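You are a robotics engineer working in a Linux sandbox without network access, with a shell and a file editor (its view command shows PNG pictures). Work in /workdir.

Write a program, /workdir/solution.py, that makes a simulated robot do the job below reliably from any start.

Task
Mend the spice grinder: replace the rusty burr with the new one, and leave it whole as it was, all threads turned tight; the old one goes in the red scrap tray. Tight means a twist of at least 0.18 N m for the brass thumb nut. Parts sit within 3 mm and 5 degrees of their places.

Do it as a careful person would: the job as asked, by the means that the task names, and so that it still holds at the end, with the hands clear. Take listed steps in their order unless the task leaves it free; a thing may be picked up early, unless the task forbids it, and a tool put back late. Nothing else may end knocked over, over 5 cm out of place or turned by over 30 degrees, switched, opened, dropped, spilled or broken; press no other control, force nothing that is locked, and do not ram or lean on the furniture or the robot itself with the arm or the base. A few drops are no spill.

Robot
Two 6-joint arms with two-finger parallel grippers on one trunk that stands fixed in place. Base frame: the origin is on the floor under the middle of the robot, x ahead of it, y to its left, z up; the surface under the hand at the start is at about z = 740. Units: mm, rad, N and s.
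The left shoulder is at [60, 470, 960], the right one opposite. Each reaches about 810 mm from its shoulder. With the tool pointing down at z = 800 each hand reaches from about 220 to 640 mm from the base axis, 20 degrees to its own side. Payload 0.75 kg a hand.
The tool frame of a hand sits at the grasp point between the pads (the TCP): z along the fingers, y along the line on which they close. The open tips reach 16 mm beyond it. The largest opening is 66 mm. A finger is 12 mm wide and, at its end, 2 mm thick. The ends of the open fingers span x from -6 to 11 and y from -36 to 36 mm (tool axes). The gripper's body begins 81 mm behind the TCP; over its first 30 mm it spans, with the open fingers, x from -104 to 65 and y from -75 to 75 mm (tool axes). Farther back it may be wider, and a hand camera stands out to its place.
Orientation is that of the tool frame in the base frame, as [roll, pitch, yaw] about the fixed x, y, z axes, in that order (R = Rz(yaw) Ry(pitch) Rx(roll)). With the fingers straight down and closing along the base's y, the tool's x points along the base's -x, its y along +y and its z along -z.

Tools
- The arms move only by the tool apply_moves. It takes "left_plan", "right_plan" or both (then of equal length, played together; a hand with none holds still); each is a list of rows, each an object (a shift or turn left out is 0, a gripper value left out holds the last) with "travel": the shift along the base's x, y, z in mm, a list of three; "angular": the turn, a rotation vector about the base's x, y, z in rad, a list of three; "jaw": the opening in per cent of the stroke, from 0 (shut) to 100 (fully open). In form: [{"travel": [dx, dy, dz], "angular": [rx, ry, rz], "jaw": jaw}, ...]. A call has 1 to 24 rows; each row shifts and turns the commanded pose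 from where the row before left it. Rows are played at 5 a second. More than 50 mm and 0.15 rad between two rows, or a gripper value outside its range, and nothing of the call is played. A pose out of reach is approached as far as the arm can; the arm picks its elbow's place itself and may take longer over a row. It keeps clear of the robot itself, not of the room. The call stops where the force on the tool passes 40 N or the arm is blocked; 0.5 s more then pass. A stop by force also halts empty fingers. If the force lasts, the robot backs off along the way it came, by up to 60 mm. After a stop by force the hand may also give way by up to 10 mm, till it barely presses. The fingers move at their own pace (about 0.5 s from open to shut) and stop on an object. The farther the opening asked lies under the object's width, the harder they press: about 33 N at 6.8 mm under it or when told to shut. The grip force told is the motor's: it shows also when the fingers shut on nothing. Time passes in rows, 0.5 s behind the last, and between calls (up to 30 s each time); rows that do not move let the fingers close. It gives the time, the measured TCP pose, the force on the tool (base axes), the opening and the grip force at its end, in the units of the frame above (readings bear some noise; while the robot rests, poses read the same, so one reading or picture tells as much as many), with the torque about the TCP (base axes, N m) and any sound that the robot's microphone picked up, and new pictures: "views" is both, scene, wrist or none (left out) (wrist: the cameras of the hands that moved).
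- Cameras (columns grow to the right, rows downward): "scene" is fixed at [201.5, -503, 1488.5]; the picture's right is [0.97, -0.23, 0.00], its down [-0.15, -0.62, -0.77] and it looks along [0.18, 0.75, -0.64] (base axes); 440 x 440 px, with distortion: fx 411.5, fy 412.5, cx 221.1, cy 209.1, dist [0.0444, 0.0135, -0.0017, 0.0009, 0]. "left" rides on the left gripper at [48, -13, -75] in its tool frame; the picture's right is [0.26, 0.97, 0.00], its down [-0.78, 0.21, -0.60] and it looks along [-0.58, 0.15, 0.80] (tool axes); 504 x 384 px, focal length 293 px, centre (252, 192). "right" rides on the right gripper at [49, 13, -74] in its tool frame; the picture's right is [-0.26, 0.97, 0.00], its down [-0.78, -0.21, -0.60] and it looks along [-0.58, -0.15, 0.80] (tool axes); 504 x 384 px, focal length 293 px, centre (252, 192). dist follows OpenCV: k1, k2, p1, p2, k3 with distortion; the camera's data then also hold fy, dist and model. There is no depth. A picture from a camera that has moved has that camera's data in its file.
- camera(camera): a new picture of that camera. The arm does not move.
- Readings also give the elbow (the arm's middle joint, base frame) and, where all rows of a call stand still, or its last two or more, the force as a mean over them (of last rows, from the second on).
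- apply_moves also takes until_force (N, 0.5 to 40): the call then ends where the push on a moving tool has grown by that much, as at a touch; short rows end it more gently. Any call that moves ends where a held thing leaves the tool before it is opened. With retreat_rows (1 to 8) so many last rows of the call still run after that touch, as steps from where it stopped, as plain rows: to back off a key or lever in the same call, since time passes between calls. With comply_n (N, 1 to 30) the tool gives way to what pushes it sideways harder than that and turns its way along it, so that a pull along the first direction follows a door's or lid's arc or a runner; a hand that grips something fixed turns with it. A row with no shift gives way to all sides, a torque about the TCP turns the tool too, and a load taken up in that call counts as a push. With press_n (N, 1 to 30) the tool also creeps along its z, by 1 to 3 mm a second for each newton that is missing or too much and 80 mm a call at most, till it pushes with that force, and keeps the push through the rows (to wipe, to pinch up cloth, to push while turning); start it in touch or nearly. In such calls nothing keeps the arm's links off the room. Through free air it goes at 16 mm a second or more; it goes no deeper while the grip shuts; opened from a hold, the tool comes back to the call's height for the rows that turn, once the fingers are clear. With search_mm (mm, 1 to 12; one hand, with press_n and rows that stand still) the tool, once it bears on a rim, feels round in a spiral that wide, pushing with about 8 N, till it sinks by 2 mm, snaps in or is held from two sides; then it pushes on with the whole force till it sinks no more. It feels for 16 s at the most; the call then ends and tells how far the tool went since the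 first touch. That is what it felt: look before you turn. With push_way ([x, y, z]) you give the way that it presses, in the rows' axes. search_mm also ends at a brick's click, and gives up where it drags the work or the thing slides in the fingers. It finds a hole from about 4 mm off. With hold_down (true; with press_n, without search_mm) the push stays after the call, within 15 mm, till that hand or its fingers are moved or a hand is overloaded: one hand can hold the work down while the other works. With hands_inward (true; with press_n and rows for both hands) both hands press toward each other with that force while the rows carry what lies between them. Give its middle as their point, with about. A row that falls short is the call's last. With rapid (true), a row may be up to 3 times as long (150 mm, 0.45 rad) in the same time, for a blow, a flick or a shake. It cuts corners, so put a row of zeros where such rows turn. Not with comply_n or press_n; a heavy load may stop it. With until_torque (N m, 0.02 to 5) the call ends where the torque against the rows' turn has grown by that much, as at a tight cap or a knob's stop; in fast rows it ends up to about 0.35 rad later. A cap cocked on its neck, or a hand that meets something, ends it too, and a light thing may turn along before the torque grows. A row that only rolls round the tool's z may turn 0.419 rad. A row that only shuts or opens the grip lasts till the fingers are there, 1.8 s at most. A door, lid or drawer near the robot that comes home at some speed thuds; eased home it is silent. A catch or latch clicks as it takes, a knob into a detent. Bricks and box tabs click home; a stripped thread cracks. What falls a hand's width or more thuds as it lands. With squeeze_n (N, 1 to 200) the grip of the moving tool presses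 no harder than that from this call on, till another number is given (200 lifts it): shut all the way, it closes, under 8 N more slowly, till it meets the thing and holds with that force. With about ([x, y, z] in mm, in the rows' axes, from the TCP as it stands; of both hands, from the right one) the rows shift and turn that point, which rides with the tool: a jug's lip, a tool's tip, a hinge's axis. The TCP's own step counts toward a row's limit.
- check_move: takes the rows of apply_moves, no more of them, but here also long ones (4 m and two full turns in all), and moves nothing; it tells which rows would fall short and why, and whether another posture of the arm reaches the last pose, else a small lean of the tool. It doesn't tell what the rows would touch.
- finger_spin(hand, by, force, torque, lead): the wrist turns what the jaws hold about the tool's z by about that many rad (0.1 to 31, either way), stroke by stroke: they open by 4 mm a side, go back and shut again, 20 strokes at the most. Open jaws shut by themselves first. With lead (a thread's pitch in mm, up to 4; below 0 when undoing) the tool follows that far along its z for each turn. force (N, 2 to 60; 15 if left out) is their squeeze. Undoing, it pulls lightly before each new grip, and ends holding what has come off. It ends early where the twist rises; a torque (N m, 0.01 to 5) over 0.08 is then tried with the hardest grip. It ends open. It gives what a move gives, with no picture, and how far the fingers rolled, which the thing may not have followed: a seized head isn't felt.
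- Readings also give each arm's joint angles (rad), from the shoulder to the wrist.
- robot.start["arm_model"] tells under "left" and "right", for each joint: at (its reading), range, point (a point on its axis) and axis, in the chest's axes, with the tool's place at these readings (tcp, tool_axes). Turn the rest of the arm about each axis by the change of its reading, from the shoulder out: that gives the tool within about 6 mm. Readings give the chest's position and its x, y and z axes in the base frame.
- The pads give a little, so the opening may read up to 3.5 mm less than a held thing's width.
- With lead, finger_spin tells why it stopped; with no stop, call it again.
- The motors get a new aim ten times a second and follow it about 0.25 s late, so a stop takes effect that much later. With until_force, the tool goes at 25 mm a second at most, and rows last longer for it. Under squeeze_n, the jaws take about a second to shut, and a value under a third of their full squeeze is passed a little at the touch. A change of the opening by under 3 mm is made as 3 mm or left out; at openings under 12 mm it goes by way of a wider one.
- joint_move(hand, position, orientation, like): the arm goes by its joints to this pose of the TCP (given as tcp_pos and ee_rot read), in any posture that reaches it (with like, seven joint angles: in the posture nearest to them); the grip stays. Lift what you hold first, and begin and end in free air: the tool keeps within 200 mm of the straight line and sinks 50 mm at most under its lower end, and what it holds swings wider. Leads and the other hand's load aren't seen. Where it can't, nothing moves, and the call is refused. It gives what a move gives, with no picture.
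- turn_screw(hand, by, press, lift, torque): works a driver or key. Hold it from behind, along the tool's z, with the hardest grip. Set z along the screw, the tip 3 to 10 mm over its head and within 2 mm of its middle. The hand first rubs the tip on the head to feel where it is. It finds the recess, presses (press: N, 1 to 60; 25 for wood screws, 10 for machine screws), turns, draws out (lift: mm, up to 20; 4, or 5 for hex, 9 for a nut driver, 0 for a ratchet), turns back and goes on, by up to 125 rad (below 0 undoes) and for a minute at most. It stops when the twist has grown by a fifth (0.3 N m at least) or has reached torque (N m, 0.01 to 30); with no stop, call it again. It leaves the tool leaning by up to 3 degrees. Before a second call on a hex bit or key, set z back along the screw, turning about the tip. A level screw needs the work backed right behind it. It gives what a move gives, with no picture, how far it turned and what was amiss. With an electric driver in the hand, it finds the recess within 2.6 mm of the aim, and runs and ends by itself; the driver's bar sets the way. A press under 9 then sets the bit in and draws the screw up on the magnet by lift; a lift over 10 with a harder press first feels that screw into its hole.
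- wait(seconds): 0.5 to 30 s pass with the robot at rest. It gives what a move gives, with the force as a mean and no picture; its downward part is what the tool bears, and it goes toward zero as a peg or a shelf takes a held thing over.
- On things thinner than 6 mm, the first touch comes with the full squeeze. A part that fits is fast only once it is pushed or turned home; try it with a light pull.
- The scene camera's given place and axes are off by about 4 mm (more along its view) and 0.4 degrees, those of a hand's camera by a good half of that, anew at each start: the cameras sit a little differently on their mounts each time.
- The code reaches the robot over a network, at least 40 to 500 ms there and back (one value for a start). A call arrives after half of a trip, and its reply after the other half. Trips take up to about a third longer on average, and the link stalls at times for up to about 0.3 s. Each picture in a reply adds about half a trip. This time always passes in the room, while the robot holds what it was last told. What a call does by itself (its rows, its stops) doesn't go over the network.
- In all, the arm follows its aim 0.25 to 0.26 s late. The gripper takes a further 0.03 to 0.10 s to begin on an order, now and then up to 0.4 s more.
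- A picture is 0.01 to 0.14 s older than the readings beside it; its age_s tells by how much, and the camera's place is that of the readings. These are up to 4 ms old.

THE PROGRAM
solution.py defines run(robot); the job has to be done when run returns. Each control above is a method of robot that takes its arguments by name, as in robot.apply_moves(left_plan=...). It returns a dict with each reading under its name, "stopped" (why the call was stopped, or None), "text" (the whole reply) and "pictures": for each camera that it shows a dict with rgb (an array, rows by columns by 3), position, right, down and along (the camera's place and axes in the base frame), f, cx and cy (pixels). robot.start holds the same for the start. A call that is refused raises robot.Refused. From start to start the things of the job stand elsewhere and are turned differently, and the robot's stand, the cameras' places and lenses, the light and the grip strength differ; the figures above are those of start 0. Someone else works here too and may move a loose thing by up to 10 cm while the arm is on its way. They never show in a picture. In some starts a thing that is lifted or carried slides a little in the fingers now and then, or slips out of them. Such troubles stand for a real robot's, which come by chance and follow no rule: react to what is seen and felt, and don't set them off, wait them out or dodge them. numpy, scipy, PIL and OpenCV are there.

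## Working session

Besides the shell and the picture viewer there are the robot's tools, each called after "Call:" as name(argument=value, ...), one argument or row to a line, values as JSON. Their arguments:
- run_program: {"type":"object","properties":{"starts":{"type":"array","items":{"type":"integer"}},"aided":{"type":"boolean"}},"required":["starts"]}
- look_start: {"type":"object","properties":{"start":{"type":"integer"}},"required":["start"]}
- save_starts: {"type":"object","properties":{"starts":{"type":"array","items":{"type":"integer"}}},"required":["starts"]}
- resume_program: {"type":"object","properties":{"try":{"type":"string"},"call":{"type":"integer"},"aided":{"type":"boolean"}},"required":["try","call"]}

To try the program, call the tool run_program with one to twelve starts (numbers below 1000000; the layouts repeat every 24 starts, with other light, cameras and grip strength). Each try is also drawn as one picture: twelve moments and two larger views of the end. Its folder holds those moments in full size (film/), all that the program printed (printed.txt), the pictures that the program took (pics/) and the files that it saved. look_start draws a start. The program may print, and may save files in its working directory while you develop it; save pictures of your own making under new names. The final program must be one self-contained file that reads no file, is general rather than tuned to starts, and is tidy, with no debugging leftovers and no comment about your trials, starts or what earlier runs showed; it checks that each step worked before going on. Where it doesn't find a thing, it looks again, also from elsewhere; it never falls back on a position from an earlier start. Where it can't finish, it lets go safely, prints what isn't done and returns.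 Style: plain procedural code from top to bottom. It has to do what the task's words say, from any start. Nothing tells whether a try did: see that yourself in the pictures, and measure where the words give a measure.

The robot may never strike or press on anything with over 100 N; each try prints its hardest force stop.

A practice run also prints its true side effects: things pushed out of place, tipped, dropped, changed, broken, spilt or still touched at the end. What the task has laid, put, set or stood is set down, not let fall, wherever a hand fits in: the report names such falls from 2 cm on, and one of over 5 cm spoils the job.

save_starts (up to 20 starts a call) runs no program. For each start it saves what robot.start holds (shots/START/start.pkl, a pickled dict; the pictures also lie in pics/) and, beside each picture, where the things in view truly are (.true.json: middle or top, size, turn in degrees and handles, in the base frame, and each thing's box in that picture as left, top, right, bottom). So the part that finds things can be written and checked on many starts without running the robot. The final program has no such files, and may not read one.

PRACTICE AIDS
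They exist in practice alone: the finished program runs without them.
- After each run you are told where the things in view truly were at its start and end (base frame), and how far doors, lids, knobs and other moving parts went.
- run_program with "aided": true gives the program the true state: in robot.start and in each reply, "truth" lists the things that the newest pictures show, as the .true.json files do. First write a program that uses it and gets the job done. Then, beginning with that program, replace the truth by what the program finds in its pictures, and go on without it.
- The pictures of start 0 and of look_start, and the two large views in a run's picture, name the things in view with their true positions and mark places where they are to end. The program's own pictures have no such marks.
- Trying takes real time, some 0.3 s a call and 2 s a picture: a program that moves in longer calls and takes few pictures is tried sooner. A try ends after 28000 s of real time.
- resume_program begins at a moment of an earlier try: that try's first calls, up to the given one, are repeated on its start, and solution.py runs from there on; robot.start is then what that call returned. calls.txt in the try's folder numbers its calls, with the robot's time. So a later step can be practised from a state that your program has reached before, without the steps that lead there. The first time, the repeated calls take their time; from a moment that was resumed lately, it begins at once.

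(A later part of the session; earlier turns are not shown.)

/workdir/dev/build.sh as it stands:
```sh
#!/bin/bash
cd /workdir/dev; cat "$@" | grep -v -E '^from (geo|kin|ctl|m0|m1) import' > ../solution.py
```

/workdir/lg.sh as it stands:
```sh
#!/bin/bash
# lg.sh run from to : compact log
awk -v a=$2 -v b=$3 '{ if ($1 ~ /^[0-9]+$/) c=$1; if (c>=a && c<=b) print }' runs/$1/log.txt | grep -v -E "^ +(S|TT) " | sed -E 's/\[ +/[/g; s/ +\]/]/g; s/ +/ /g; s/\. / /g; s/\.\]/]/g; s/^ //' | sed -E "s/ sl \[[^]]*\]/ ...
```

```bash
cd /workdir; ./lg.sh 025_start33 14 46 170 | grep -v "^fit" | cut -c1-260 | tail -22; echo; ./lg.sh 025_start35 1 170 250 | grep -B5 -A2 STOP | grep -v "^fit" | head -40; echo;  ./lg.sh 025_start27 290 312 250 | grep -v "^fit"
```

```text
TEXT 39 right hand out of reach, approached as far as the arm can: row 20 (row 20: joint 5 at its end (1 is at the shoulder); short by 30.0 mm and 0.087 rad)
TEXT 40 right hand out of reach, approached as far as the arm can: row 1 (row 1: joint 5 at its end (1 is at the shoulder); short by 14.0 mm and 0.087 rad)
TEXT 41 right hand out of reach, approached as far as the arm can: row 1 (row 1: joint 5 at its end (1 is at the shoulder); short by 9.0 mm and 0.105 rad)
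STOP 42 stopped in row 9 (right hand): the force on the tool passed its limit at 48 N (the readings are from after the stop); the commanded pose is now the measured one
TEXT 42 stops so far: 1, the hardest at 48 N
42 90.2 r travel/circle_grinder [294.8 -320.7 779.6] q5 -1.98 w 60.8 F [0.1 -0.1 -1.1] M [2 7 0] 
PRINT Giving up: the right arm was stopped on its way.
PRINT Not done: bringing the thumb nut to the table.
PRINT Not done: bringing the crank to the table.
PRINT Not done: bringing the hopper to the table.
PRINT Not done: bringing the rusty burr to the tray.
PRINT Not done: bringing the new burr to the grinder.
PRINT Not done: bringing the hopper to the grinder.
PRINT Not done: bringing the crank to the grinder.
PRINT Not done: bringing the thumb nut to the grinder.
== before end: call 42 t 90.2 real 64 cpu 7
TEXT 43 stops so far: 1, the hardest at 48 N
43 92.6 r back_off/withdraw [335.3 -279 888] q5 -1.76 w 60.5 F [0.1 -1.9 -1.1] M [3 -1 3] 
TEXT 44 stops so far: 1, the hardest at 48 N
TEXT 45 stops so far: 1, the hardest at 48 N
45 101.4 r travel/use [492.6 -270.6 1206.8] q5 0.28 w 60.5 F [0.3 0 1.6] M [-2 5 3] 
== end: call 45 t 101.4 real 70 cpu 7

159 302.0 l travel/survey [285.8 66.1 1313.1] q5 -0.30 w 66.0 F [0.4 -0.1 -0.2] M [-2 1 0] 
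160 302.8 l steady_look/survey [285.6 66.2 1313.3] q5 -0.30 w 66.0 F [0.4 1.2 0.7] M [-5 -4 -1] 
TEXT 162 left hand out of reach, approached as far as the arm can: row 1 (row 1: the arm is stretched; short by 5.0 mm and 0.122 rad)
TEXT 163 left hand out of reach, approached as far as the arm can: row 1 (row 1: the arm is stretched; short by 10.0 mm and 0.052 rad)
TEXT 164 left hand out of reach, approached as far as the arm can: row 11 (row 11: the arm is stretched; short by 23.0 mm and 0.087 rad)
STOP 165 stopped in row 18 (left hand): the force on the tool passed its limit at 135 N (the readings are from after the stop); the commanded pose is now the measured one
TEXT 165 stops so far: 1, the hardest at 135 N
165 312.6 l travel/survey [259.9 553.2 783.5] q5 -1.32 w 66.0 F [-0.2 0.2 4.3] M [29 -29 2] 
--
PRINT Not done: bringing the crank to the grinder.
PRINT Not done: bringing the thumb nut to the grinder.
== before end: call 165 t 312.6 real 264 cpu 26
TEXT 166 stops so far: 1, the hardest at 135 N
166 314.8 l back_off/withdraw [277.5 543.4 787.2] q5 -1.28 w 66.0 F [-3.3 0.9 5.2] M [50 -24 30] 
STOP 167 stopped in row 4 (left hand): the force on the tool passed its limit at 45 N (the readings are from after the stop); the commanded pose is now the measured one
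TEXT 167 stops so far: 2, the hardest at 135 N
167 316.2 l travel/use [288.6 540.7 793.9] q5 -1.23 w 66.0 F [0.3 -1.3 6.6] M [52 -42 5] 

290 535.4 l nudge/settle [450.8 245.3 876.6] q5 -0.08 w 43.9 F [0.8 0.4 0.9] M [1 7 0] 
TEXT 291 stops so far: 1, the hardest at 86 N
291 536.8 l set_jaw/close_on [450 245.1 875.6] q5 -0.08 w 16.6 F [1.5 -0.2 1.9] M [4 0 -2] 
TEXT 292 stops so far: 1, the hardest at 86 N
292 541.9 l draw_off/take [449 245 970.1] q5 -0.08 w 16.6 F [-0.3 0.6 -1.7] M [2 -6 3] rel [0.2 -1.5 194.5] [-0.5 -0.1 0.1]
TEXT 293 stops so far: 1, the hardest at 86 N
293 542.9 l draw_off/take [449.2 243.2 976.8] q5 -0.08 w 16.6 F [-0.1 -0.4 -2.2] M [4 1 2] rel [1.9 -0 201.2] [0.1 -0.5 -0.3]
TEXT 294 stops so far: 1, the hardest at 86 N
294 544.1 l draw_off/take [449.5 244 990.2] q5 -0.09 w 16.6 F [-0.1 1.1 -2.1] M [-3 -4 1] rel [0.7 0 214.6] [0.4 -0.1 -0.4]
TEXT 295 stops so far: 1, the hardest at 86 N
TEXT 296 stops so far: 1, the hardest at 86 N
296 551.6 l travel/set_down [390.5 -15.6 818.5] q5 2.32 w 16.6 F [-3.3 4.6 -1.3] M [0 -1 -5] 
STOP 297 stopped in row 17 (left hand): the force on the tool changed by as much as was asked; the commanded pose now lies on the row's line, as far along as the tool got
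TEXT 297 stops so far: 1, the hardest at 86 N
297 556.0 l lower/set_down [386.1 -17.9 775.5] q5 2.32 w 16.6 F [-1.3 3.8 -0.4] M [-3 -5 1] 
TEXT 298 stops so far: 1, the hardest at 86 N
298 557.1 l set_jaw/let_go [387.3 -18.8 775.7] q5 2.32 w 37.4 F [2 -2 0.4] M [3 0 0] 
TEXT 299 stops so far: 1, the hardest at 86 N
299 558.8 l set_down/put [385.3 -16.4 818] q5 2.32 w 37.4 F [0.2 0 -1.1] M [-3 0 0] 
TEXT 300 stops so far: 1, the hardest at 86 N
TEXT 301 stops so far: 1, the hardest at 86 N
301 570.3 l travel/use [359.4 470.1 1137.8] q5 -0.03 w 37.4 F [1.5 0.1 1.3] M [-1 -9 3] 
TEXT 302 stops so far: 1, the hardest at 86 N
302 571.4 r set_jaw/reach_for [-171.2 -763.5 952.4] q5 -2.88 w 43.9 F [0 0.3 0.7] M [1 -4 -3] 
TEXT 303 right hand out of reach, approached as far as the arm can: row 1 (row 1: joint 5 at its end (1 is at the shoulder); short by 18.0 mm and 0.07 rad)
TEXT 303 stops so far: 1, the hardest at 86 N
TEXT 304 right hand out of reach, approached as far as the arm can: row 3 (row 3: joint 5, 6 at its end (1 is at the shoulder); short by 6.0 mm and 0.0 rad)
TEXT 304 stops so far: 1, the hardest at 86 N
TEXT 305 right hand out of reach, approached as far as the arm can: row 4 (row 4: joint 6 at its end (1 is at the shoulder); short by 8.0 mm and 0.017 rad)
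TEXT 305 stops so far: 1, the hardest at 86 N
TEXT 306 stops so far: 1, the hardest at 86 N
306 575.8 r travel/reach_for [-156.1 -828.8 932.2] q5 -3.06 w 43.9 F [0.3 1.3 1] M [-2 2 2] 
TEXT 307 stops so far: 1, the hardest at 86 N
307 576.6 r reset_aim/reach_for [-156.2 -828.9 929.4] q5 -3.06 w 43.9 F [-0.1 -0.6 1] M [1 6 2] 
TEXT 308 stops so far: 1, the hardest at 86 N
308 577.4 r steady_look/reach_for [-156.2 -828.8 929.2] q5 -3.06 w 43.9 F [0 -0.6 1.5] M [-1 7 6] 
PRINT the fingers did not get round the rusty burr; trying again
TEXT 310 stops so far: 1, the hardest at 86 N
TEXT 311 stops so far: 1, the hardest at 86 N
TEXT 312 stops so far: 1, the hardest at 86 N
312 591.9 r back_off/deliver [-155.9 -828.5 989.8] q5 3.04 w 43.9 F [0.4 -0.6 -1.2] M [12 -8 -8] 
== lost rusty burr: call 312 t 591.9 real 559 cpu 44
LOST at [-62.3 -265.7 0]
TEXT 313 right hand out of reach, approached as far as the arm can: row 22 (row 22: the arm would meet the robot's body; short by 10.0 mm and 0.052 rad)
TEXT 313 stops so far: 1, the hardest at 86 N
TEXT 314 right hand out of reach, approached as far as the arm can: row 1 (row 1: the arm would meet the robot's body; short by 10.0 mm and 0.052 rad)
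TEXT 314 stops so far: 1, the hardest at 86 N
TEXT 315 right hand out of reach, approached as far as the arm can: row 1 (row 1: the arm would meet the robot's body; short by 16.0 mm and 0.087 rad)
TEXT 315 stops so far: 1, the hardest at 86 N
```

```bash
cd /workdir; ls; ls src; wc -l src/*.py; cat src/build.sh
```

```text
__pycache__
crop.py
dev
extract.py
extract2.py
extract3.py
final.py
inhand.py
lg.sh
mont.py
off.py
ov.py
ov0.py
pics
resid.py
runs
scale.py
shots
solution.py
src
src_v1
src_v2
src_v3
start0
tbl.py
a_geo.py
b_parts.py
build.sh
c_arm.py
d_see.py
e_plan.py
f_find.py
g_hand.py
h_shaft.py
i_job.py
lib.py
x1.py
x2.py
x3.py
x4.py
x5.py
xdrop.py
xfull.py
xrun.py
z_dev.py
   226 src/a_geo.py
   128 src/b_parts.py
   204 src/c_arm.py
   180 src/d_see.py
    99 src/e_plan.py
   313 src/f_find.py
   199 src/g_hand.py
   172 src/h_shaft.py
   102 src/i_job.py
  1623 src/lib.py
     3 src/x1.py
    12 src/x2.py
    24 src/x3.py
    27 src/x4.py
    22 src/x5.py
    25 src/xdrop.py
     4 src/xfull.py
    15 src/xrun.py
   107 src/z_dev.py
  3485 total
#!/bin/bash
cd /workdir/src; cat [a-y]_*.py > lib.py; if [ -n "$1" ]; then cat lib.py z_dev.py "$@" > ../solution.py; else cp lib.py ../solution.py; fi; python3 -m pyflakes ../solution.py 2>/dev/null; python3 -m py_compile ../solution.py
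```

```bash
cd /workdir/src; cat a_geo.py b_parts.py c_arm.py
```

```text
"""Mend the spice grinder: take it apart, swap the burr and build it up again.

Things are found by matching solid models of them to the hand cameras' pictures. The grinder
also serves as the gauge that tells how far each arm's joints lie from their readings.
Poses are 4 x 4 matrices in the base frame; units are mm, rad and N.
"""
from itertools import product
from types import SimpleNamespace

import cv2
import numpy as np
from scipy.ndimage import gaussian_filter1d
from scipy.spatial import ConvexHull
from scipy.spatial.transform import Rotation

TABLE = 740.0           # height of the table top
WRIST = 200.0           # the wrist's centre lies this far behind the TCP
REACH = 597.0           # and is kept within this distance of the shoulder
STROKE = 66.0           # widest opening of the fingers
PAD = (2.5, 0, 7.5)     # the point of the tool at which the pads best hold a part
STUD_TOP = 196.0        # heights on the grinder: the end of the threaded stud,
SHOULDER = 182.0        # the end of the square shaft below it,
NUT_FREE = 190.3        # and where the nut's thread lets go
PITCH = 1.0             # of that thread
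TRAY_FLOOR = 4.0        # height of the scrap tray's floor
SWING = 5.2             # how far the wrist turns the nut in one stroke
TWIST = 0.32            # N m read on the nut when it is tight, the wrist's friction included
PITCHES = np.linspace(-0.63, 0.87, 11)                      # of the tool, over a lying part
JOINTS = [0, 1, 3, 4, 5, 6]                                 # the readings that are real joints
FRICTION = np.array([6, 11, 10.5, 8, 1.5, 5.5]) * 1e-3      # how far each joint trails its aim
GRID = np.stack(np.meshgrid(np.arange(100, 860, 5.0), np.arange(-800, 800, 5.0), [TABLE],
                            indexing="ij"), -1)[:, :, 0]    # the spots of the table that are mapped


class Trouble(Exception):
    """A step did not work out, but may if it is tried again; the text says what is amiss."""


class DeadEnd(Exception):
    """A step cannot be done."""


# ---------------------------------------------------------------- poses and fitting

inv = np.linalg.inv
norm = np.linalg.norm


def frame(place=(0, 0, 0), turn=(0, 0, 0)):
    pose = np.eye(4)
    pose[:3, :3] = cv2.Rodrigues(np.array(turn, float))[0]
    pose[:3, 3] = place
    return pose


def upright(place, yaw):
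    return frame(place, (0, 0, yaw))


TURNS = [upright((0, 0, 0), step * np.pi / 12) for step in range(24)]


def pointing_down(place, yaw, pitch=0.0):
    """A tool pose whose fingers point down, swung by pitch toward the bearing yaw."""
    return upright(place, yaw) @ frame(turn=(0, np.pi - pitch, 0))


def raised(pose, height):
    return frame((0, 0, height)) @ pose


def drawn_back(pose, length):
    return pose @ frame((0, 0, -length))


def turned_about(point, turn):
    return frame(point, turn) @ frame(-np.asarray(point))


def carry(pose, points):
    return np.asarray(points, float) @ pose[:3, :3].T + pose[:3, 3]


def gap(start, goal):
    """The shift and the turn, in base axes, that lead from one pose to another."""
    turn = Rotation.from_matrix(goal[:3, :3] @ start[:3, :3].T).as_rotvec()
    return np.r_[goal[:3, 3] - start[:3, 3], turn]


def apart(one, other):
    return norm(one[:3, 3] - other[:3, 3])


def shifted(pose, step):
    """The pose that such a shift and turn lead to."""
    return frame(step[:3]) @ turned_about(pose[:3, 3], step[3:]) @ pose


def yaw_of(pose):
    return np.arctan2(pose[1, 0], pose[0, 0])


def tilt_of(pose):
    return np.arccos(np.clip(pose[2, 2], -1, 1))


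def angle_about(axis, start, goal):
    return np.arctan2(axis @ np.cross(start, goal), start @ goal - (start @ axis) * (goal @ axis))


def refine(misses, values, spread, scale, weight):
    """Robust least squares; the values are expected within their spread of zero."""
    for _ in range(4):
        miss = misses(values)
        slope = np.array([misses(values + step) - miss for step in np.diag(spread * 1e-3)]) * 1e3
        weighted = slope * weight / (1 + (miss / scale) ** 2)
        values = values - spread * np.linalg.solve(weighted @ slope.T + np.eye(len(values)),
                                                   weighted @ miss + values / spread)
    return values


# ---------------------------------------------------------------- solid models

PALETTE = {
    "table": (185, 165, 90), "iron": (35, 35, 40), "brass": (150, 110, 22),
    "copper": (120, 45, 15), "rim": (190, 135, 85), "bowl": (60, 14, 6), "knob": (100, 55, 35),
    "steel": (165, 168, 175), "mirror": (160, 148, 95), "rust": (105, 48, 28),
    "red": (140, 20, 20), "black": (10, 10, 12),
}
COLOURS = np.array(list(PALETTE.values()), np.float32)


def lathe(paint, profile, at=(0, 0)):
    """A surface turned about an upright axis, from (radius, height) pairs."""
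    return SimpleNamespace(paint=list(PALETTE).index(paint), faces=None,
                           profile=np.array(profile, float), centre=np.array([*at, 0.0]))


def block(paint, corners):
    """A convex solid with eight corners, listed as by itertools.product."""
    corners = np.array(corners, float)
    faces = np.unique(ConvexHull(corners).equations.round(7), axis=0)
    return SimpleNamespace(paint=list(PALETTE).index(paint), faces=faces, corners=corners)


def box(paint, xs, ys, zs):
    return block(paint, list(product(xs, ys, zs)))


def pillar(paint, half, low, high):
    return box(paint, (-half, half), (-half, half), (low, high))


def first_hit(solid, origin, rays):
    """How far along each ray the solid is met; infinite where it is missed."""
    if solid.faces is not None:
        along = rays @ solid.faces[:, :3].T
        depth = -(solid.faces[:, :3] @ origin + solid.faces[:, 3]) / along
        enter = np.where(along < 0, depth, -np.inf).max(1)
        leave = np.where(along >= 0, depth, np.inf).min(1)
        return np.where((0 < enter) & (enter < leave), enter, np.inf)
    (x, y, z), (dx, dy, dz) = origin - solid.centre, rays.T
    best = np.full(len(rays), np.inf)
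    for (r0, z0), (r1, z1) in zip(solid.profile, solid.profile[1:]):
        if z0 == z1:
            depth = (z0 - z) / dz
            radius = np.hypot(x + depth * dx, y + depth * dy)
            hits = [(depth, (radius - r0) * (radius - r1) <= 0)]
        else:
            flare = (r1 - r0) / (z1 - z0)
            radius = r0 + flare * (z - z0)
            a = dx * dx + dy * dy - (flare * dz) ** 2
            b = x * dx + y * dy - radius * flare * dz
            root = np.sqrt(b * b - a * (x * x + y * y - radius * radius))
            hits = [(depth, (z + depth * dz - z0) * (z + depth * dz - z1) <= 0)
                    for depth in ((-b - root) / a, (-b + root) / a)]
        for depth, inside in hits:
            best = np.where(inside & (0 < depth) & (depth < best), depth, best)
    return best


def cast(eye, scene, rays):
    """Depth and paint met by rays from a camera; the scene is a list of (solids, pose)."""
    depth, paint = np.full(len(rays), np.inf), np.zeros(len(rays), int)
    for solids, pose in scene:
        local = inv(pose) @ eye
        turned = rays @ local[:3, :3].T
        for solid in solids:
            with np.errstate(all="ignore"):
                hit = first_hit(solid, local[:3, 3], turned)
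            paint[hit < depth] = solid.paint
            depth = np.minimum(depth, hit)
    return depth, paint


def outline(eye, scene):
    """Points on all edges and silhouettes of a scene, each with a neighbour along its line."""
    steps = (np.arange(32)[:, None] + 0.5) / 32
    angles = np.arange(96) * np.pi / 48
    pairs = []
    for solids, pose in scene:
        for solid in solids:
            if solid.faces is not None:
                lines = [solid.corners[[a, a + b]] for a in range(8) for b in (1, 2, 4)
                         if not a & b]
            else:
                lines = []
                x, y, z = carry(inv(pose), eye[:3, 3]) - solid.centre
                for (r0, z0), (r1, z1) in zip(solid.profile, solid.profile[1:]):
                    if z0 != z1:
                        ratio = (r0 + (r1 - r0) / (z1 - z0) * (z - z0)) / max(np.hypot(x, y), 1e-6)
                        sides = np.arctan2(y, x) + np.arccos(np.clip(ratio, -1, 1)) * np.r_[-1, 1]
                        lines += list(np.stack([ring(r0, z0, sides), ring(r1, z1, sides)], 1)
                                      + solid.centre)
                pairs += [carry(pose, solid.centre + [ring(r, h, angles), ring(r, h, angles + 0.01)])
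                          for r, h in solid.profile if r > 0]
            pairs += [carry(pose, [a + steps * (b - a), a + (steps + 0.01) * (b - a)])
                      for a, b in lines]
    return np.concatenate(pairs, 1)


def ring(radius, height, angles):
    return np.column_stack([radius * np.cos(angles), radius * np.sin(angles),
                            np.full(len(angles), height)])


# ---------------------------------------------------------------- the things of the job

def thing(name, solids, low, high, tint, folds, sure, **more):
    """A thing whose origin is the middle of its foot.

    Low and high bound it, it looks the same in so many folds of a turn, and it is where it was
    expected if the share sure of its edges is found there in a picture.
    """
    hull = outline(frame((1, 1, 1e4)), [(solids, np.eye(4))])[0]
    item = SimpleNamespace(name=name, solids=solids, low=np.array(low, float), hull=hull,
                           high=np.array(high, float), tint=tint, folds=folds, sure=sure,
                           pose=None, place="table", lies=[], **more)
    item.lie = SimpleNamespace(pose=np.eye(4), folds=folds, solids=solids)
    return item


def resting(item, turn):
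    """The turned pose in which a thing just touches level zero."""
    return raised(turn, -carry(turn, item.hull)[:, 2].min())


def add_lie(part, tilt, spin, handle, width, yaws=(0, 180), pad=PAD, solids=None):
    """A way in which a part can lie on the table: its grip's point, width and yaws, and its look."""
    pose = resting(part, frame(turn=(0, np.radians(tilt), 0)) @ upright((0, 0, 0), np.radians(spin)))
    part.lies.append(SimpleNamespace(pose=pose, folds=1 if tilt % 180 else part.folds, pad=pad,
                                     handle=handle, width=width, yaws=np.radians(yaws),
                                     solids=solids or part.solids))
    part.lie = part.lies[0]


def make_burr(name, body, top, tint):
    """Bright steel mirrors the table on its steep faces, and the ceiling on those that look up."""
    def solids(side):
        return [lathe(top, [(0, 0), (19.2, 0)]), lathe(top, [(8.9, 36), (0, 36)]),
                lathe(side, [(19.2, 0), (19.2, 3), (11.5, 18), (8.9, 18), (8.9, 36)]),
                pillar("black", 4.5, -0.05, 36.05)]

    burr = thing(name, solids(body), (-19, -19, 0), (19, 19, 36), tint, 4, 0.65, seat=100, bore=0)
    add_lie(burr, 0, 0, (0, 0, 28), 18, range(0, 360, 15))
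    add_lie(burr, 106, 0, (0, 0, 29), 18, solids=solids(top))
    add_lie(burr, 180, 0, (0, 0, 3), 35, range(0, 360, 30))
    return burr


def make_nut():
    """On the grinder the nut's knurled side mirrors the dark bowl."""
    def solids(side):
        return [lathe(side, [(13.4, 0), (13.4, 14)]),
                lathe("brass", [(13.4, 14), (11, 15.5), (9, 18.5), (5, 20.5), (0, 21)]),
                lathe("brass", [(13.4, 0), (3.3, 0)]), lathe("black", [(3.3, 0), (0, 0)])]

    nut = thing("thumb nut", solids("knob"), (-14, -14, 0), (14, 14, 21), "brass", 24, 0.65,
                seat=184, bore=0)
    add_lie(nut, 0, 0, (0, 0, 11.8), 26, range(0, 360, 30), (0, 0, 7.5), solids("brass"))
    add_lie(nut, 90, 0, (0, 0, 8), 26, solids=solids("brass"))
    add_lie(nut, 180, 0, (0, 0, 7), 26, range(0, 360, 30), solids=solids("brass"))
    return nut


def make_things():
    """Each part has the heights of its seat on the shaft and of the mouth of its bore."""
    screws = [lathe("brass", [(3.1, 100), (3.1, 100.8), (0, 102)], at)
              for at in product((-50.3, 50.3), repeat=2)]
    base = thing("grinder", screws + [
        pillar("iron", 70, 0, 14), pillar("iron", 57, 14, 91), pillar("iron", 61.5, 91, 100),
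        lathe("iron", [(29.5, 100), (29.5, 110)]),
        lathe("steel", [(29.5, 110), (28, 111.3), (22.8, 111.3), (22.8, 108)]),
        pillar("iron", 4, 100, SHOULDER - 0.5), pillar("steel", 4, SHOULDER - 0.5, SHOULDER),
        lathe("steel", [(3, SHOULDER), (3, STUD_TOP), (0, STUD_TOP)]),
    ], (-70, -70, 0), (70, 70, 100), "copper", 1, 0.4)
    hopper = thing("hopper", [
        lathe("copper", [(34, 0), (34, 12), (33, 12), (43.4, 32), (52.9, 51), (52.9, 67.3)]),
        lathe("rim", [(52.9, 67.3), (50.1, 67.3)]),
        lathe("bowl", [(50.1, 67.3), (50.1, 51), (40.6, 32), (30, 12), (30, 0)]),
        box("iron", (-6, 6), (-49, 49), (60, 67.5)),
        lathe("iron", [(11, 57), (11, 72), (0, 72)]),
    ], (-53, -53, 0), (53, 53, 72), "copper", 2, 0.5, seat=100, bore=57)
    add_lie(hopper, 0, 0, (0, 0, 66), 20, (90, 270))
    crank = thing("crank", [
        lathe("iron", [(0, 0), (11, 0), (11, 12), (0, 12)]),
        box("iron", (0, 85), (-5.7, 5.7), (3.5, 9.5)),
        lathe("iron", [(0, 1.5), (8.8, 1.5), (8.8, 11.5), (0, 11.5)], (85, 0)),
        lathe("knob", [(6.3, 11.5), (9.7, 22), (13, 29), (13, 35), (12.2, 39), (8, 42), (0, 43)],
              (85, 0)),
    ], (-12, -13, 0), (98, 13, 42), "iron", 1, 0.6, seat=172, bore=0)
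    add_lie(crank, 0, 0, (0, 0, 11.3), 22)
    for spin in (-90, 90):
        add_lie(crank, 82, spin, (85, 0, 32), 25)
    walls = [box("red", (x, x + 2), (-49, 49), (0, 30)) for x in (-64, 62)]
    walls += [box("red", (-64, 64), (y, y + 2), (0, 30)) for y in (-49, 47)]
    tray = thing("scrap tray", walls + [box("red", (-64, 64), (-49, 49), (0, TRAY_FLOOR))],
                 (-65, -50, 0), (65, 50, 30), "red", 2, 0.5)
    old = make_burr("rusty burr", "rust", "rust", "copper")
    new = make_burr("new burr", "mirror", "steel", "steel")
    nut = make_nut()
    for part in (old, hopper, crank, nut):
        part.place = "grinder"
    return SimpleNamespace(base=base, hopper=hopper, crank=crank, nut=nut, tray=tray,
                           old=old, new=new, things=[base, old, new, hopper, crank, nut, tray],
                           main=None, bare=np.zeros(GRID.shape[:2], np.uint8),
                           room=np.full(GRID.shape[:2], 200.0))


def grinder(job):
    """The base and the parts that are on it."""
    return [job.base] + [part for part in job.things if part.place == "grinder"]


def scene_of(things):
    return [(item.solids if item.place in ("grinder", "hand") else item.lie.solids, item.pose)
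            for item in things if item.pose is not None]


def moved(scene, motion):
    return [(solids, motion @ pose) for solids, pose in scene]


def finger_corners(width, side, sections):
    """Corners of a finger between cross-sections (z, x range, y range outside the pad)."""
    return [(x, side * (width / 2 + y), z) for z, xs, ys in sections for y in ys for x in xs]


FINGER_TIP = (16.4, (-1.5, 8.4), (0.1, 1.8))
FINGER = (FINGER_TIP, (-45, (-22.8, 21), (5.8, 27.9)))
FINGER_COVERS = ((FINGER_TIP, (-62, (-28.7, 24.5), (7, 35))),
                 ((-24, (0, 24), (0, 32)), (-40, (0, 30), (0, 36)), (-58, (-20, 30), (4, 36))))


# ---------------------------------------------------------------- the arms

def make_arm(robot, name):
    start, model = robot.start, robot.start["arm_model"][name]
    chest, end = np.eye(4), np.eye(4)
    chest[:3, :3], chest[:3, 3] = np.transpose(start["chest axes"]), start["chest position"]
    end[:3, :3] = Rotation.from_matrix(np.transpose(model["tool_axes"])).as_matrix()
    end[:3, 3] = model["tcp"]
    axes = np.array(model["axis"])[JOINTS] @ chest[:3, :3].T
    arm = SimpleNamespace(
        robot=robot, name=name, side=1 if name == "left" else -1,
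        at=np.array(model["at"])[JOINTS], limits=np.array(model["range"])[JOINTS],
        axes=axes / norm(axes, axis=1)[:, None], end=chest @ end,
        points=carry(chest, np.array(model["point"])[JOINTS]),
        offsets=np.zeros(6), mount=np.zeros(6), slack=np.zeros(6), held=None, grip=None)
    take_readings(arm, start)
    picture, camera = start["pictures"][name], np.eye(4)
    camera[:3, :3] = Rotation.from_matrix(
        np.column_stack([picture["right"], picture["down"], picture["along"]])).as_matrix()
    camera[:3, 3] = picture["position"]
    arm.camera, arm.aim = inv(arm.read) @ camera, arm.read
    reset_aim(arm)
    return arm


def reset_aim(arm):
    """Command the pose that is read, so that the commanded pose is known from here on."""
    try:
        reply = arm.robot.joint_move(
            hand=arm.name, position=arm.read[:3, 3].tolist(), like=arm.posture,
            orientation=Rotation.from_matrix(arm.read[:3, :3]).as_euler("xyz").tolist())
    except arm.robot.Refused:
        return
    arm.aim, arm.slack = arm.read, np.zeros(6)
    take_readings(arm, reply)


def take_readings(arm, reply):
    key = arm.name + "_"
    turn = Rotation.from_euler("xyz", reply[key + "ee_rot"]).as_rotvec()
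    arm.read = frame(reply[key + "tcp_pos"], turn)
    arm.posture = list(reply[key + "joint angles"])
    arm.angles = np.array(arm.posture)[JOINTS]
    arm.force, arm.moment = np.array(reply[key + "wrist_force"]), np.array(reply[key + "moment"])
    arm.width, arm.stopped = reply[key + "width"], reply.get("stopped")
    if arm.held:
        arm.held.pose = tool(arm) @ arm.grip


def forward(arm, angles, joints=6):
    """The tool's pose at these joint angles."""
    pose = np.eye(4)
    for j in range(joints):
        pose = pose @ turned_about(arm.points[j], arm.axes[j] * (angles[j] - arm.at[j]))
    return pose @ arm.end


def tool(arm, moment=None):
    """Where the tool truly is, or was in a picture: the readings with the joints' offsets."""
    moment = moment or arm
    return forward(arm, moment.angles + arm.offsets) @ inv(forward(arm, moment.angles)) @ moment.read


def stretch(arm, pose):
    return norm(carry(pose, (0, 0, -WRIST)) - arm.points[1])


def solve(arm, pose):
    """Joint angles for a tool pose, with the elbow up and the wrist bent down."""
    shoulder, elbow = arm.points[1], arm.points[2]
    upper, fore = elbow - shoulder, carry(arm.end, (0, 0, -WRIST)) - elbow
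    bend = (stretch(arm, pose) ** 2 - upper @ upper - fore @ fore) / (2 * norm(upper) * norm(fore))
    bent = angle_about(arm.axes[2], upper, fore)
    angles = arm.at.copy()
    angles[2] += np.sign(bent) * np.arccos(np.clip(bend, -1, 1)) - bent
    for j, column in ((0, None), (1, None), (3, 2), (4, 2), (5, 0)):
        now = forward(arm, angles)
        axis = (forward(arm, angles, j) @ inv(arm.end))[:3, :3] @ arm.axes[j]
        start, goal = (carry(p, (0, 0, -WRIST)) - shoulder if column is None else p[:3, column]
                       for p in (now, pose))
        angles[j] += angle_about(axis, start, goal)
    return (angles + np.pi) % (2 * np.pi) - np.pi


def reachable(arm, pose):
    if not 230 < stretch(arm, pose) <= REACH:
        return False
    angles = solve(arm, pose) - arm.offsets
    inside = (arm.limits[:, 0] + 0.12 < angles) & (angles < arm.limits[:, 1] - 0.12)
    return inside.all() and abs(angles[3]) < 1.5 and angles[4] > 0.3


def bearing(arm, point):
    return np.arctan2(point[1] - arm.points[1][1], point[0] - arm.points[1][0])


def within_reach(arm, pose):
    """The pose, leaned toward the shoulder about the held part's foot as far as reach demands."""
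    pivot = (pose @ arm.grip if arm.held else pose)[:3, 3]
    way = bearing(arm, pivot)
    lean = turned_about(pivot, 0.005 * np.array([np.sin(way), -np.cos(way), 0]))
    for _ in range(120):
        if stretch(arm, pose) <= REACH + 2:
            break
        pose = lean @ pose
    return pose


def lag_of(arm):
    """How far gravity and friction keep each joint from its aim."""
    return solve(arm, arm.aim) - solve(arm, arm.read)


def play(arm, aims, jaw=None, **options):
    """Lead the commanded pose through the aims, a row each, and note where it is left."""
    for first in range(0, len(aims), 24):
        path, lag = [arm.aim] + aims[first:first + 24], lag_of(arm)
        rows = [{"travel": step[:3].round(4).tolist(), "angular": step[3:].round(6).tolist(),
                 **({} if jaw is None else {"jaw": jaw})} for step in map(gap, path, path[1:])]
        take_readings(arm, arm.robot.apply_moves(**{arm.name + "_plan": rows}, **options))
        arm.aim = path[-1]
        if arm.stopped or "press_n" in options:
            arm.aim, arm.slack = forward(arm, solve(arm, arm.read) + lag), np.zeros(6)
        if arm.held and (arm.width < arm.held.lie.width - 8
                         or "left the tool" in (arm.stopped or "")):
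            part, arm.held, part.place = arm.held, None, "lost"
            raise Trouble(f"the {part.name} slipped out of the fingers")
        if arm.stopped:
            break


def set_jaw(arm, width):
    play(arm, [arm.aim] * 2, min(100.0, 100 * width / STROKE))


def ease(arm):
    """Take back the push with which the hand bears down."""
    for _ in range(4):
        if arm.force[2] < 2.5:
            break
        play(arm, between(arm.aim, raised(arm.aim, 1.2 * arm.force[2]), 2))


def course(arm, start, goal, step, least=2):
    """Joint angles along a straight line, the tool turning the way its joints allow."""
    first, last = solve(arm, start), solve(arm, goal)
    turn = max(abs(last - first).max(), norm(gap(start, goal)[3:]))
    count = int(max(least, np.ceil(apart(start, goal) / step), np.ceil(turn / 0.1)))
    angles = []
    for share in np.arange(1, count + 1) / count:
        pose = forward(arm, first + share * (last - first))
        pose[:3, 3] = start[:3, 3] + share * (goal[:3, 3] - start[:3, 3])
        angles.append(solve(arm, within_reach(arm, pose)))
    return angles


def move(arm, *goals, step=40, **options):
    """Go through poses, aiming each joint ahead by part of what friction holds it back."""
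    start, sag, aims = tool(arm), lag_of(arm) - arm.slack, [arm.aim]
    before = solve(arm, start)
    for number, goal in enumerate(goals, 1):
        goal = within_reach(arm, goal)
        for angles in course(arm, start, goal, step, 1 + (number == len(goals))):
            ahead = 0.7 * FRICTION * np.sign(angles - before)
            arm.slack = arm.slack + 0.4 * (abs(angles - before) > 1e-3) * (ahead - arm.slack)
            aims += between(aims[-1], forward(arm, angles - arm.offsets + sag + arm.slack))
            before = angles
        start = goal
    play(arm, aims[1:], **options)


def between(start, goal, least=1):
    """Poses from one to another, no farther apart than a row may go."""
    step = gap(start, goal)
    count = max(least, int(max(norm(step[:3]) / 49, norm(step[3:]) / 0.145)) + 1)
    return [shifted(start, step * row / count) for row in range(1, count + 1)]


def nudge(arm, step, **options):
    """A small shift and turn, with part of the friction taken up in joints that reverse."""
    now, lag, slack = tool(arm), lag_of(arm), arm.slack
    wanted = solve(arm, shifted(now, step)) - solve(arm, now)
    turning = abs(wanted) > np.array([1, 1, 1, 2, 1, 3]) * 0.7e-3
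    ahead = wanted + 0.3 * turning * (FRICTION * np.sign(wanted) - slack)
    play(arm, between(arm.aim, forward(arm, solve(arm, arm.aim) + ahead), 3), **options)
    arm.slack = np.clip(slack + lag_of(arm) - lag, -FRICTION, FRICTION)


def settle(arm, goal, tolerance=0.8, tries=5):
    """Bring the tool onto a pose, minding its height less than the rest and pressing on nothing."""
    goal = within_reach(arm, goal)
    for _ in range(tries):
        if arm.force[2] > 5:
            ease(arm)
            goal = raised(goal, max(0, tool(arm)[2, 3] + 1 - goal[2, 3]))
        error = gap(tool(arm), goal)
        if norm(error * (1, 1, 0.4, 50, 50, 25)) < tolerance:
            break
        if norm(error[:3]) > 6 or norm(error[3:]) > 0.05:
            move(arm, goal, step=10)
        else:
            nudge(arm, 0.7 * error)
```

```bash
cd /workdir/src; cat d_see.py e_plan.py
```

```text
# ---------------------------------------------------------------- pictures

def look(arm):
    picture = arm.robot.camera(camera=arm.name)["pictures"][arm.name]
    return view_of(arm, picture)


def view_of(arm, picture):
    view = SimpleNamespace(arm=arm, angles=arm.angles, read=arm.read, width=arm.width,
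                           rgb=np.array(picture["rgb"], np.float32)[..., :3], focal=picture["f"],
                           centre=np.array([picture["cx"], picture["cy"]]) - 0.5)
    view.size = np.array(view.rgb.shape[1::-1])
    red, green, blue = cv2.split(view.rgb + 4)
    yellow = (green > 1.25 * blue) & (green > 0.7 * red) & (green < 1.1 * red) & (green > 70)
    view.table = np.median(view.rgb[yellow], axis=0) if yellow.sum() > 500 else COLOURS[0]
    view.hues = hues(view.rgb / view.table)
    place_camera(view)
    return view


def hues(colours):
    """Warmth, blueness and lightness of colours that are given as multiples of the table's."""
    red, green, blue = np.moveaxis(colours, -1, 0)
    light = (red + green) / 2
    return np.stack([1.3 * (red - green) / (red + green + 0.1), (blue - light) / (blue + light + 0.1),
                     0.8 * (light - 1) / (light + 1)], -1)


def camera_on(arm):
    return frame(arm.mount[:3], arm.mount[3:]) @ arm.camera


def place_camera(view):
    """Set the camera's pose, and mask what the fingers hide, by the arm's present calibration."""
    view.eye = camera_on(view.arm)
    covered = np.zeros(view.rgb.shape[:2], np.uint8)
    for side, sections in product((-1, 1), FINGER_COVERS):
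        corners = pixels(view, finger_corners(view.width, side, sections))
        cv2.fillConvexPoly(covered, cv2.convexHull(corners.round().astype(np.int32)), 1)
    view.mask = cv2.dilate(covered, np.ones((9, 9))) > 0
    view.eye = tool(view.arm, view) @ view.eye


def pixels(view, points):
    local = carry(inv(view.eye), points)
    return view.focal * local[..., :2] / np.maximum(local[..., 2:], 1e-3) + view.centre


def rays(view, spots):
    flat = (np.asarray(spots, float) - view.centre) / view.focal
    return np.concatenate([flat, np.ones(flat.shape[:-1] + (1,))], -1)


def on_level(view, spot, height):
    """The point at a given height that a pixel shows."""
    way = view.eye[:3, :3] @ rays(view, spot)
    return view.eye[:3, 3] + way * (height - view.eye[2, 3]) / min(way[2], -0.05)


def in_sight(view, spots):
    """Which pixels lie in the picture and are not hidden by the fingers."""
    inside = ((spots > 4) & (spots < view.size - 5)).all(-1)
    column, row = np.where(inside[..., None], spots, 0).round().astype(int).T
    return inside & ~view.mask[row, column].T


def find_edges(view, scene, others, reach):
    """Look across each visible edge of a scene's model for the step in colour it should make."""
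    points, beside = outline(view.eye, scene)
    spots = pixels(view, points)
    along = pixels(view, beside) - spots
    along /= norm(along, axis=1)[:, None] + 1e-12
    across = along[:, ::-1] * (-1, 1)
    depth = carry(inv(view.eye), points)[:, 2]
    keep = np.flatnonzero(in_sight(view, spots))

    offsets = np.array([-2, -0.25, 0.25, 2])[:, None, None]
    probes = rays(view, spots[keep] + offsets * across[keep]).reshape(-1, 3)
    met, paint = (a.reshape(4, -1) for a in cast(view.eye, scene + others, probes))
    step = COLOURS[paint[2]] - COLOURS[paint[1]]
    plain = np.flatnonzero((norm(step, axis=1) > 40) & (abs(met[1:3].min(0) - depth[keep]) < 7)
                           & (paint[0] == paint[1]) & (paint[2] == paint[3]))
    plain = plain[np.unique(spots[keep[plain]] // 3, axis=0, return_index=True)[1]]
    if len(plain) < 8:
        return None
    keep, step = keep[plain], step[plain]
    points, spots, along, across = points[keep], spots[keep], along[keep], across[keep]

    shifts = np.arange(-reach - 2, reach + 2.1, 0.5)
    profile = 0
    for aside in (-1, 0, 1):
        grid = (spots + aside * along)[:, None] + shifts[:, None] * across[:, None]
        colours = cv2.remap(view.rgb, grid.astype(np.float32), None, cv2.INTER_LINEAR,
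                            borderMode=cv2.BORDER_REPLICATE)
        profile = profile + (colours * step[:, None]).sum(2) / (3 * norm(step, axis=1)[:, None])
    slope = 2 * gaussian_filter1d(profile, 1.4, axis=1, order=1, mode="nearest")
    before, middle, after, shifts = slope[:, :-2], slope[:, 1:-1], slope[:, 2:], shifts[1:-1]
    peaks = (middle >= before) & (middle > after) & (abs(shifts) <= reach)
    merit = np.where(peaks, middle * np.exp(-0.5 * (shifts / reach) ** 2), 0)
    best = np.arange(len(merit)), merit.argmax(1)
    curve = np.minimum(before - 2 * middle + after, -1e-6)
    shift = (shifts + 0.25 * (before - after) / curve)[best]
    shift += 0.3 * np.sign(step.sum(1))         # blur moves an edge toward its darker side
    found = (merit[best] > 0) & (middle[best] > np.maximum(3, 0.06 * norm(step, axis=1)))
    if found.sum() < 8:
        return None
    return SimpleNamespace(points=points[found], across=across[found], sought=len(found),
                           spots=(spots + shift[:, None] * across)[found])


def misses(view, edges, motion):
    """By how many pixels the model's edges, moved so, miss those found in the picture."""
    return ((pixels(view, carry(motion, edges.points)) - edges.spots) * edges.across).sum(1)


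def fit(view, scene, others, pivot, spread, reaches=(8, 5, 3, 2)):
    """The motion that lays a scene on the picture, and the share of its edges that then agree.

    The spread bounds the shift along, and the turn about, the axes of the pivot's frame.
    """
    def motion(values):
        return pivot @ frame(values[:3], values[3:]) @ inv(pivot)

    values = np.zeros(6)
    zoom = np.clip(0.6 * view.focal / carry(inv(view.eye), pivot[:3, 3])[2], 1, 2)
    for reach in zoom * np.array(reaches):
        edges = find_edges(view, moved(scene, motion(values)), others, reach)
        if not edges:
            return np.eye(4), 0.0
        edges.points = carry(inv(motion(values)), edges.points)
        values = refine(lambda v: misses(view, edges, motion(v)), values, np.array(spread, float),
                        reach / 4, 70 / len(edges.points))
    agreeing = abs(misses(view, edges, motion(values))) < 1.2 * zoom
    return motion(values), agreeing.sum() / (edges.sought + 8)


def match(view, scene, middle, span, hidden=False):
    """Slide a drawing of a scene over the picture by up to span pixels.

    Gives the level shift of its middle that fits best, and how alike the hues are there, up to 1.
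    """
    spots = pixels(view, outline(view.eye, scene)[0])
    low = np.maximum(spots.min(0) - 10, -span)
    high = np.minimum(spots.max(0) + 10, view.size + span)
    if (high - low < 10).any():
        return np.eye(4), 0.0
    grain = int((high - low).max() // 80) + 1
    low, high, span = (low // grain).astype(int), (high // grain).astype(int), int(span / grain) + 1
    grid = np.stack(np.meshgrid(*map(np.arange, low, high)), -1)
    depth, paint = cast(view.eye, scene, rays(view, (grid.reshape(-1, 2) + 0.5) * grain - 0.5))
    drawing = cv2.GaussianBlur(hues(COLOURS / COLOURS[0])[paint].reshape(*grid.shape[:2], 3), (3, 3), 0)
    zone = cv2.dilate(np.isfinite(depth).reshape(grid.shape[:2]).astype(np.float32), np.ones((9, 9)))

    width, height = view.size // grain
    seen = ~(view.mask | hidden)[..., None]
    both = np.dstack([view.hues * seen, seen])[:height * grain, :width * grain].astype(np.float32)
    both = cv2.resize(both, (width, height), interpolation=cv2.INTER_AREA)
    both = np.pad(both, ((3 * span,) * 2, (3 * span,) * 2, (0, 0)))
    both = both[low[1] + 2 * span:high[1] + 4 * span, low[0] + 2 * span:high[0] + 4 * span]
    picture, seen = both[..., :3], both[..., 3]
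    shared, ours, theirs = (cv2.matchTemplate(image, kernel, cv2.TM_CCORR) for image, kernel in (
        (picture, drawing), ((picture ** 2).sum(2), zone), (0.3 + 0.7 * seen, (drawing ** 2).sum(2))))
    score = 2 * shared / (ours + theirs + 1)
    best = np.unravel_index(score.argmax(), score.shape)
    spot = pixels(view, middle) + grain * (np.array(best[::-1]) - span)
    return frame(on_level(view, spot, middle[2]) - middle), score[best]


def silhouettes(view, scene):
    """The part of a picture that a scene takes up."""
    covered = np.zeros(view.mask.shape, np.uint8)
    for solids, pose in scene:
        for solid in solids:
            points = outline(view.eye, [([solid], pose)])[0]
            if carry(inv(view.eye), points)[:, 2].min() > 20:
                corners = pixels(view, points).round().astype(np.int32)
                cv2.fillConvexPoly(covered, cv2.convexHull(corners), 1)
    return cv2.dilate(covered, np.ones((7, 7))) > 0


# ---------------------------------------------------------------- keeping clear of things

def obstacles(job, but=()):
    """Boxes round the things that stand about, as (pose, low, high)."""
    boxes = [(item.pose, item.low, item.high) for item in job.things
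             if item.pose is not None and item.place not in ("hand", "lost")
             and item.name not in but]
    if job.base.pose is not None and "shaft" not in but:
        boxes.append((job.base.pose, (-6, -6, 100), (6, 6, STUD_TOP)))
    return boxes


def distance(points, boxes):
    """How far each point lies from the nearest box."""
    far = np.full(len(points), 1e3)
    for pose, low, high in boxes:
        local = carry(inv(pose), points)
        far = np.minimum(far, norm(local - np.clip(local, low, high), axis=1))
    return far


def room_at(job, points):
    """How far the points lie inside the part of the table that is known to be free."""
    index = np.round((points[:, :2] - GRID[0, 0, :2]) / 5).astype(int)
    return job.room[tuple(np.clip(index, 0, np.array(job.room.shape) - 1).T)]


def clearance(job, arm, pose, width, but=()):
    """The least gap round the fingers, the gripper and the forearm, taken as balls.

    Whatever stands beyond the free part of the table is taken to rise steeply from its edge.
    """
    balls = [(x, side * (width / 2 + y), z, radius) for x, y, z, radius
             in ((3, 1, 12, 5), (2, 4, -2, 9), (0, 9, -20, 14), (0, 17, -45, 20)) for side in (-1, 1)]
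    balls += [(x, y, -96, 17) for x in np.linspace(-89, 50, 7) for y in np.linspace(-60, 60, 6)]
    balls = np.array(balls + [(*arm.camera[:3, 3], 24), (0, 0, -140, 50), (0, 0, -WRIST, 50)])
    points = carry(pose, balls[:, :3])
    elbow = carry(forward(arm, solve(arm, pose), 2) @ inv(arm.end), arm.points[2])
    points = np.vstack([points, np.linspace(points[-1], elbow, 8)])
    height = points[:, 2] - TABLE
    beyond = np.where((points[:, 0] > 400) & (height < 300),
                      0.9 * room_at(job, points) + 0.45 * height, np.inf)
    height[:4] = np.inf             # the fingertips may go down to the table
    gaps = np.minimum.reduce([distance(points, obstacles(job, but)), height, beyond])
    return (gaps - np.r_[balls[:, 3], [35] * 8]).min()


def passes(job, arm, pose):
    """Whether the arm and what it holds keep well clear of things in this pose."""
    if arm.held:
        bulk = list(product(*np.linspace(arm.held.low, arm.held.high, 5).T))
        if distance(carry(pose @ arm.grip, bulk), obstacles(job)).min() < 17:
            return False
    return clearance(job, arm, pose, arm.width) > 12


def travel(job, arm, goal):
    """Go to a pose over whatever stands in the way; a held part is carried no higher than need be."""
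    start = tool(arm)
    floor = (min if arm.held else max)(start[2, 3], goal[2, 3])
    ends = [raised(pose, floor - pose[2, 3]) for pose in (start, goal)]
    poses = ends[:1] + [forward(arm, angles) for angles in course(arm, *ends, 25 if arm.held else 40)]
    lifts = np.zeros(len(poses))
    for index, pose in enumerate(poses):
        while floor + lifts[index] < TABLE + 340 and not passes(job, arm, raised(pose, lifts[index])):
            lifts[index] += 15
    lifts[[0, -1]] = start[2, 3] - floor, goal[2, 3] - floor
    spots = np.array(poses)[:, :2, 3]
    lifts = [(lifts - 2 * np.maximum(0, norm(spots - spot, axis=1) - 40)).max() for spot in spots]
    path = [raised(pose, lift) for pose, lift in zip(poses, lifts)]
    move(arm, *[pose for pose in path if min(apart(pose, start), apart(pose, goal)) > 5], goal)
    if arm.stopped:
        raise Trouble(f"the {arm.name} arm was stopped on its way")


def outlook(arm, swing=0.0, radius=300.0):
    """A high pose from which the hand's camera overlooks a sector of the table."""
    way = -arm.side * swing
    place = arm.points[1][:2] + radius * np.array([np.cos(way), np.sin(way)])
    return pointing_down((*place, TABLE + 480 - 0.3 * radius), way, -0.17 * (radius < 400))


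def use(job, arm):
    """Clear the other arm out of the way of this one."""
    for other in job.arms:
        if other is not arm and apart(tool(other), outlook(other)) > 40:
            travel(job, other, outlook(other))


def viewpoint(job, arm, point, near, swing=0.0, roll=0.0, pitch=0.0):
    """A pose from which the camera sees a point, as near and as steep as reach allows."""
    for away, more in product((near, near + 70, near + 140, near + 220), (0, 0.2, 0.4, 0.6, 0.8)):
        pose = pointing_down(point, bearing(arm, point) + swing, max(pitch, more))
        pose = pose @ frame(turn=(0, 0, roll)) @ frame((0.17 * away, 0, -away))
        if reachable(arm, pose) and clearance(job, arm, pose, STROKE) > 30:
            return pose
    return None
```

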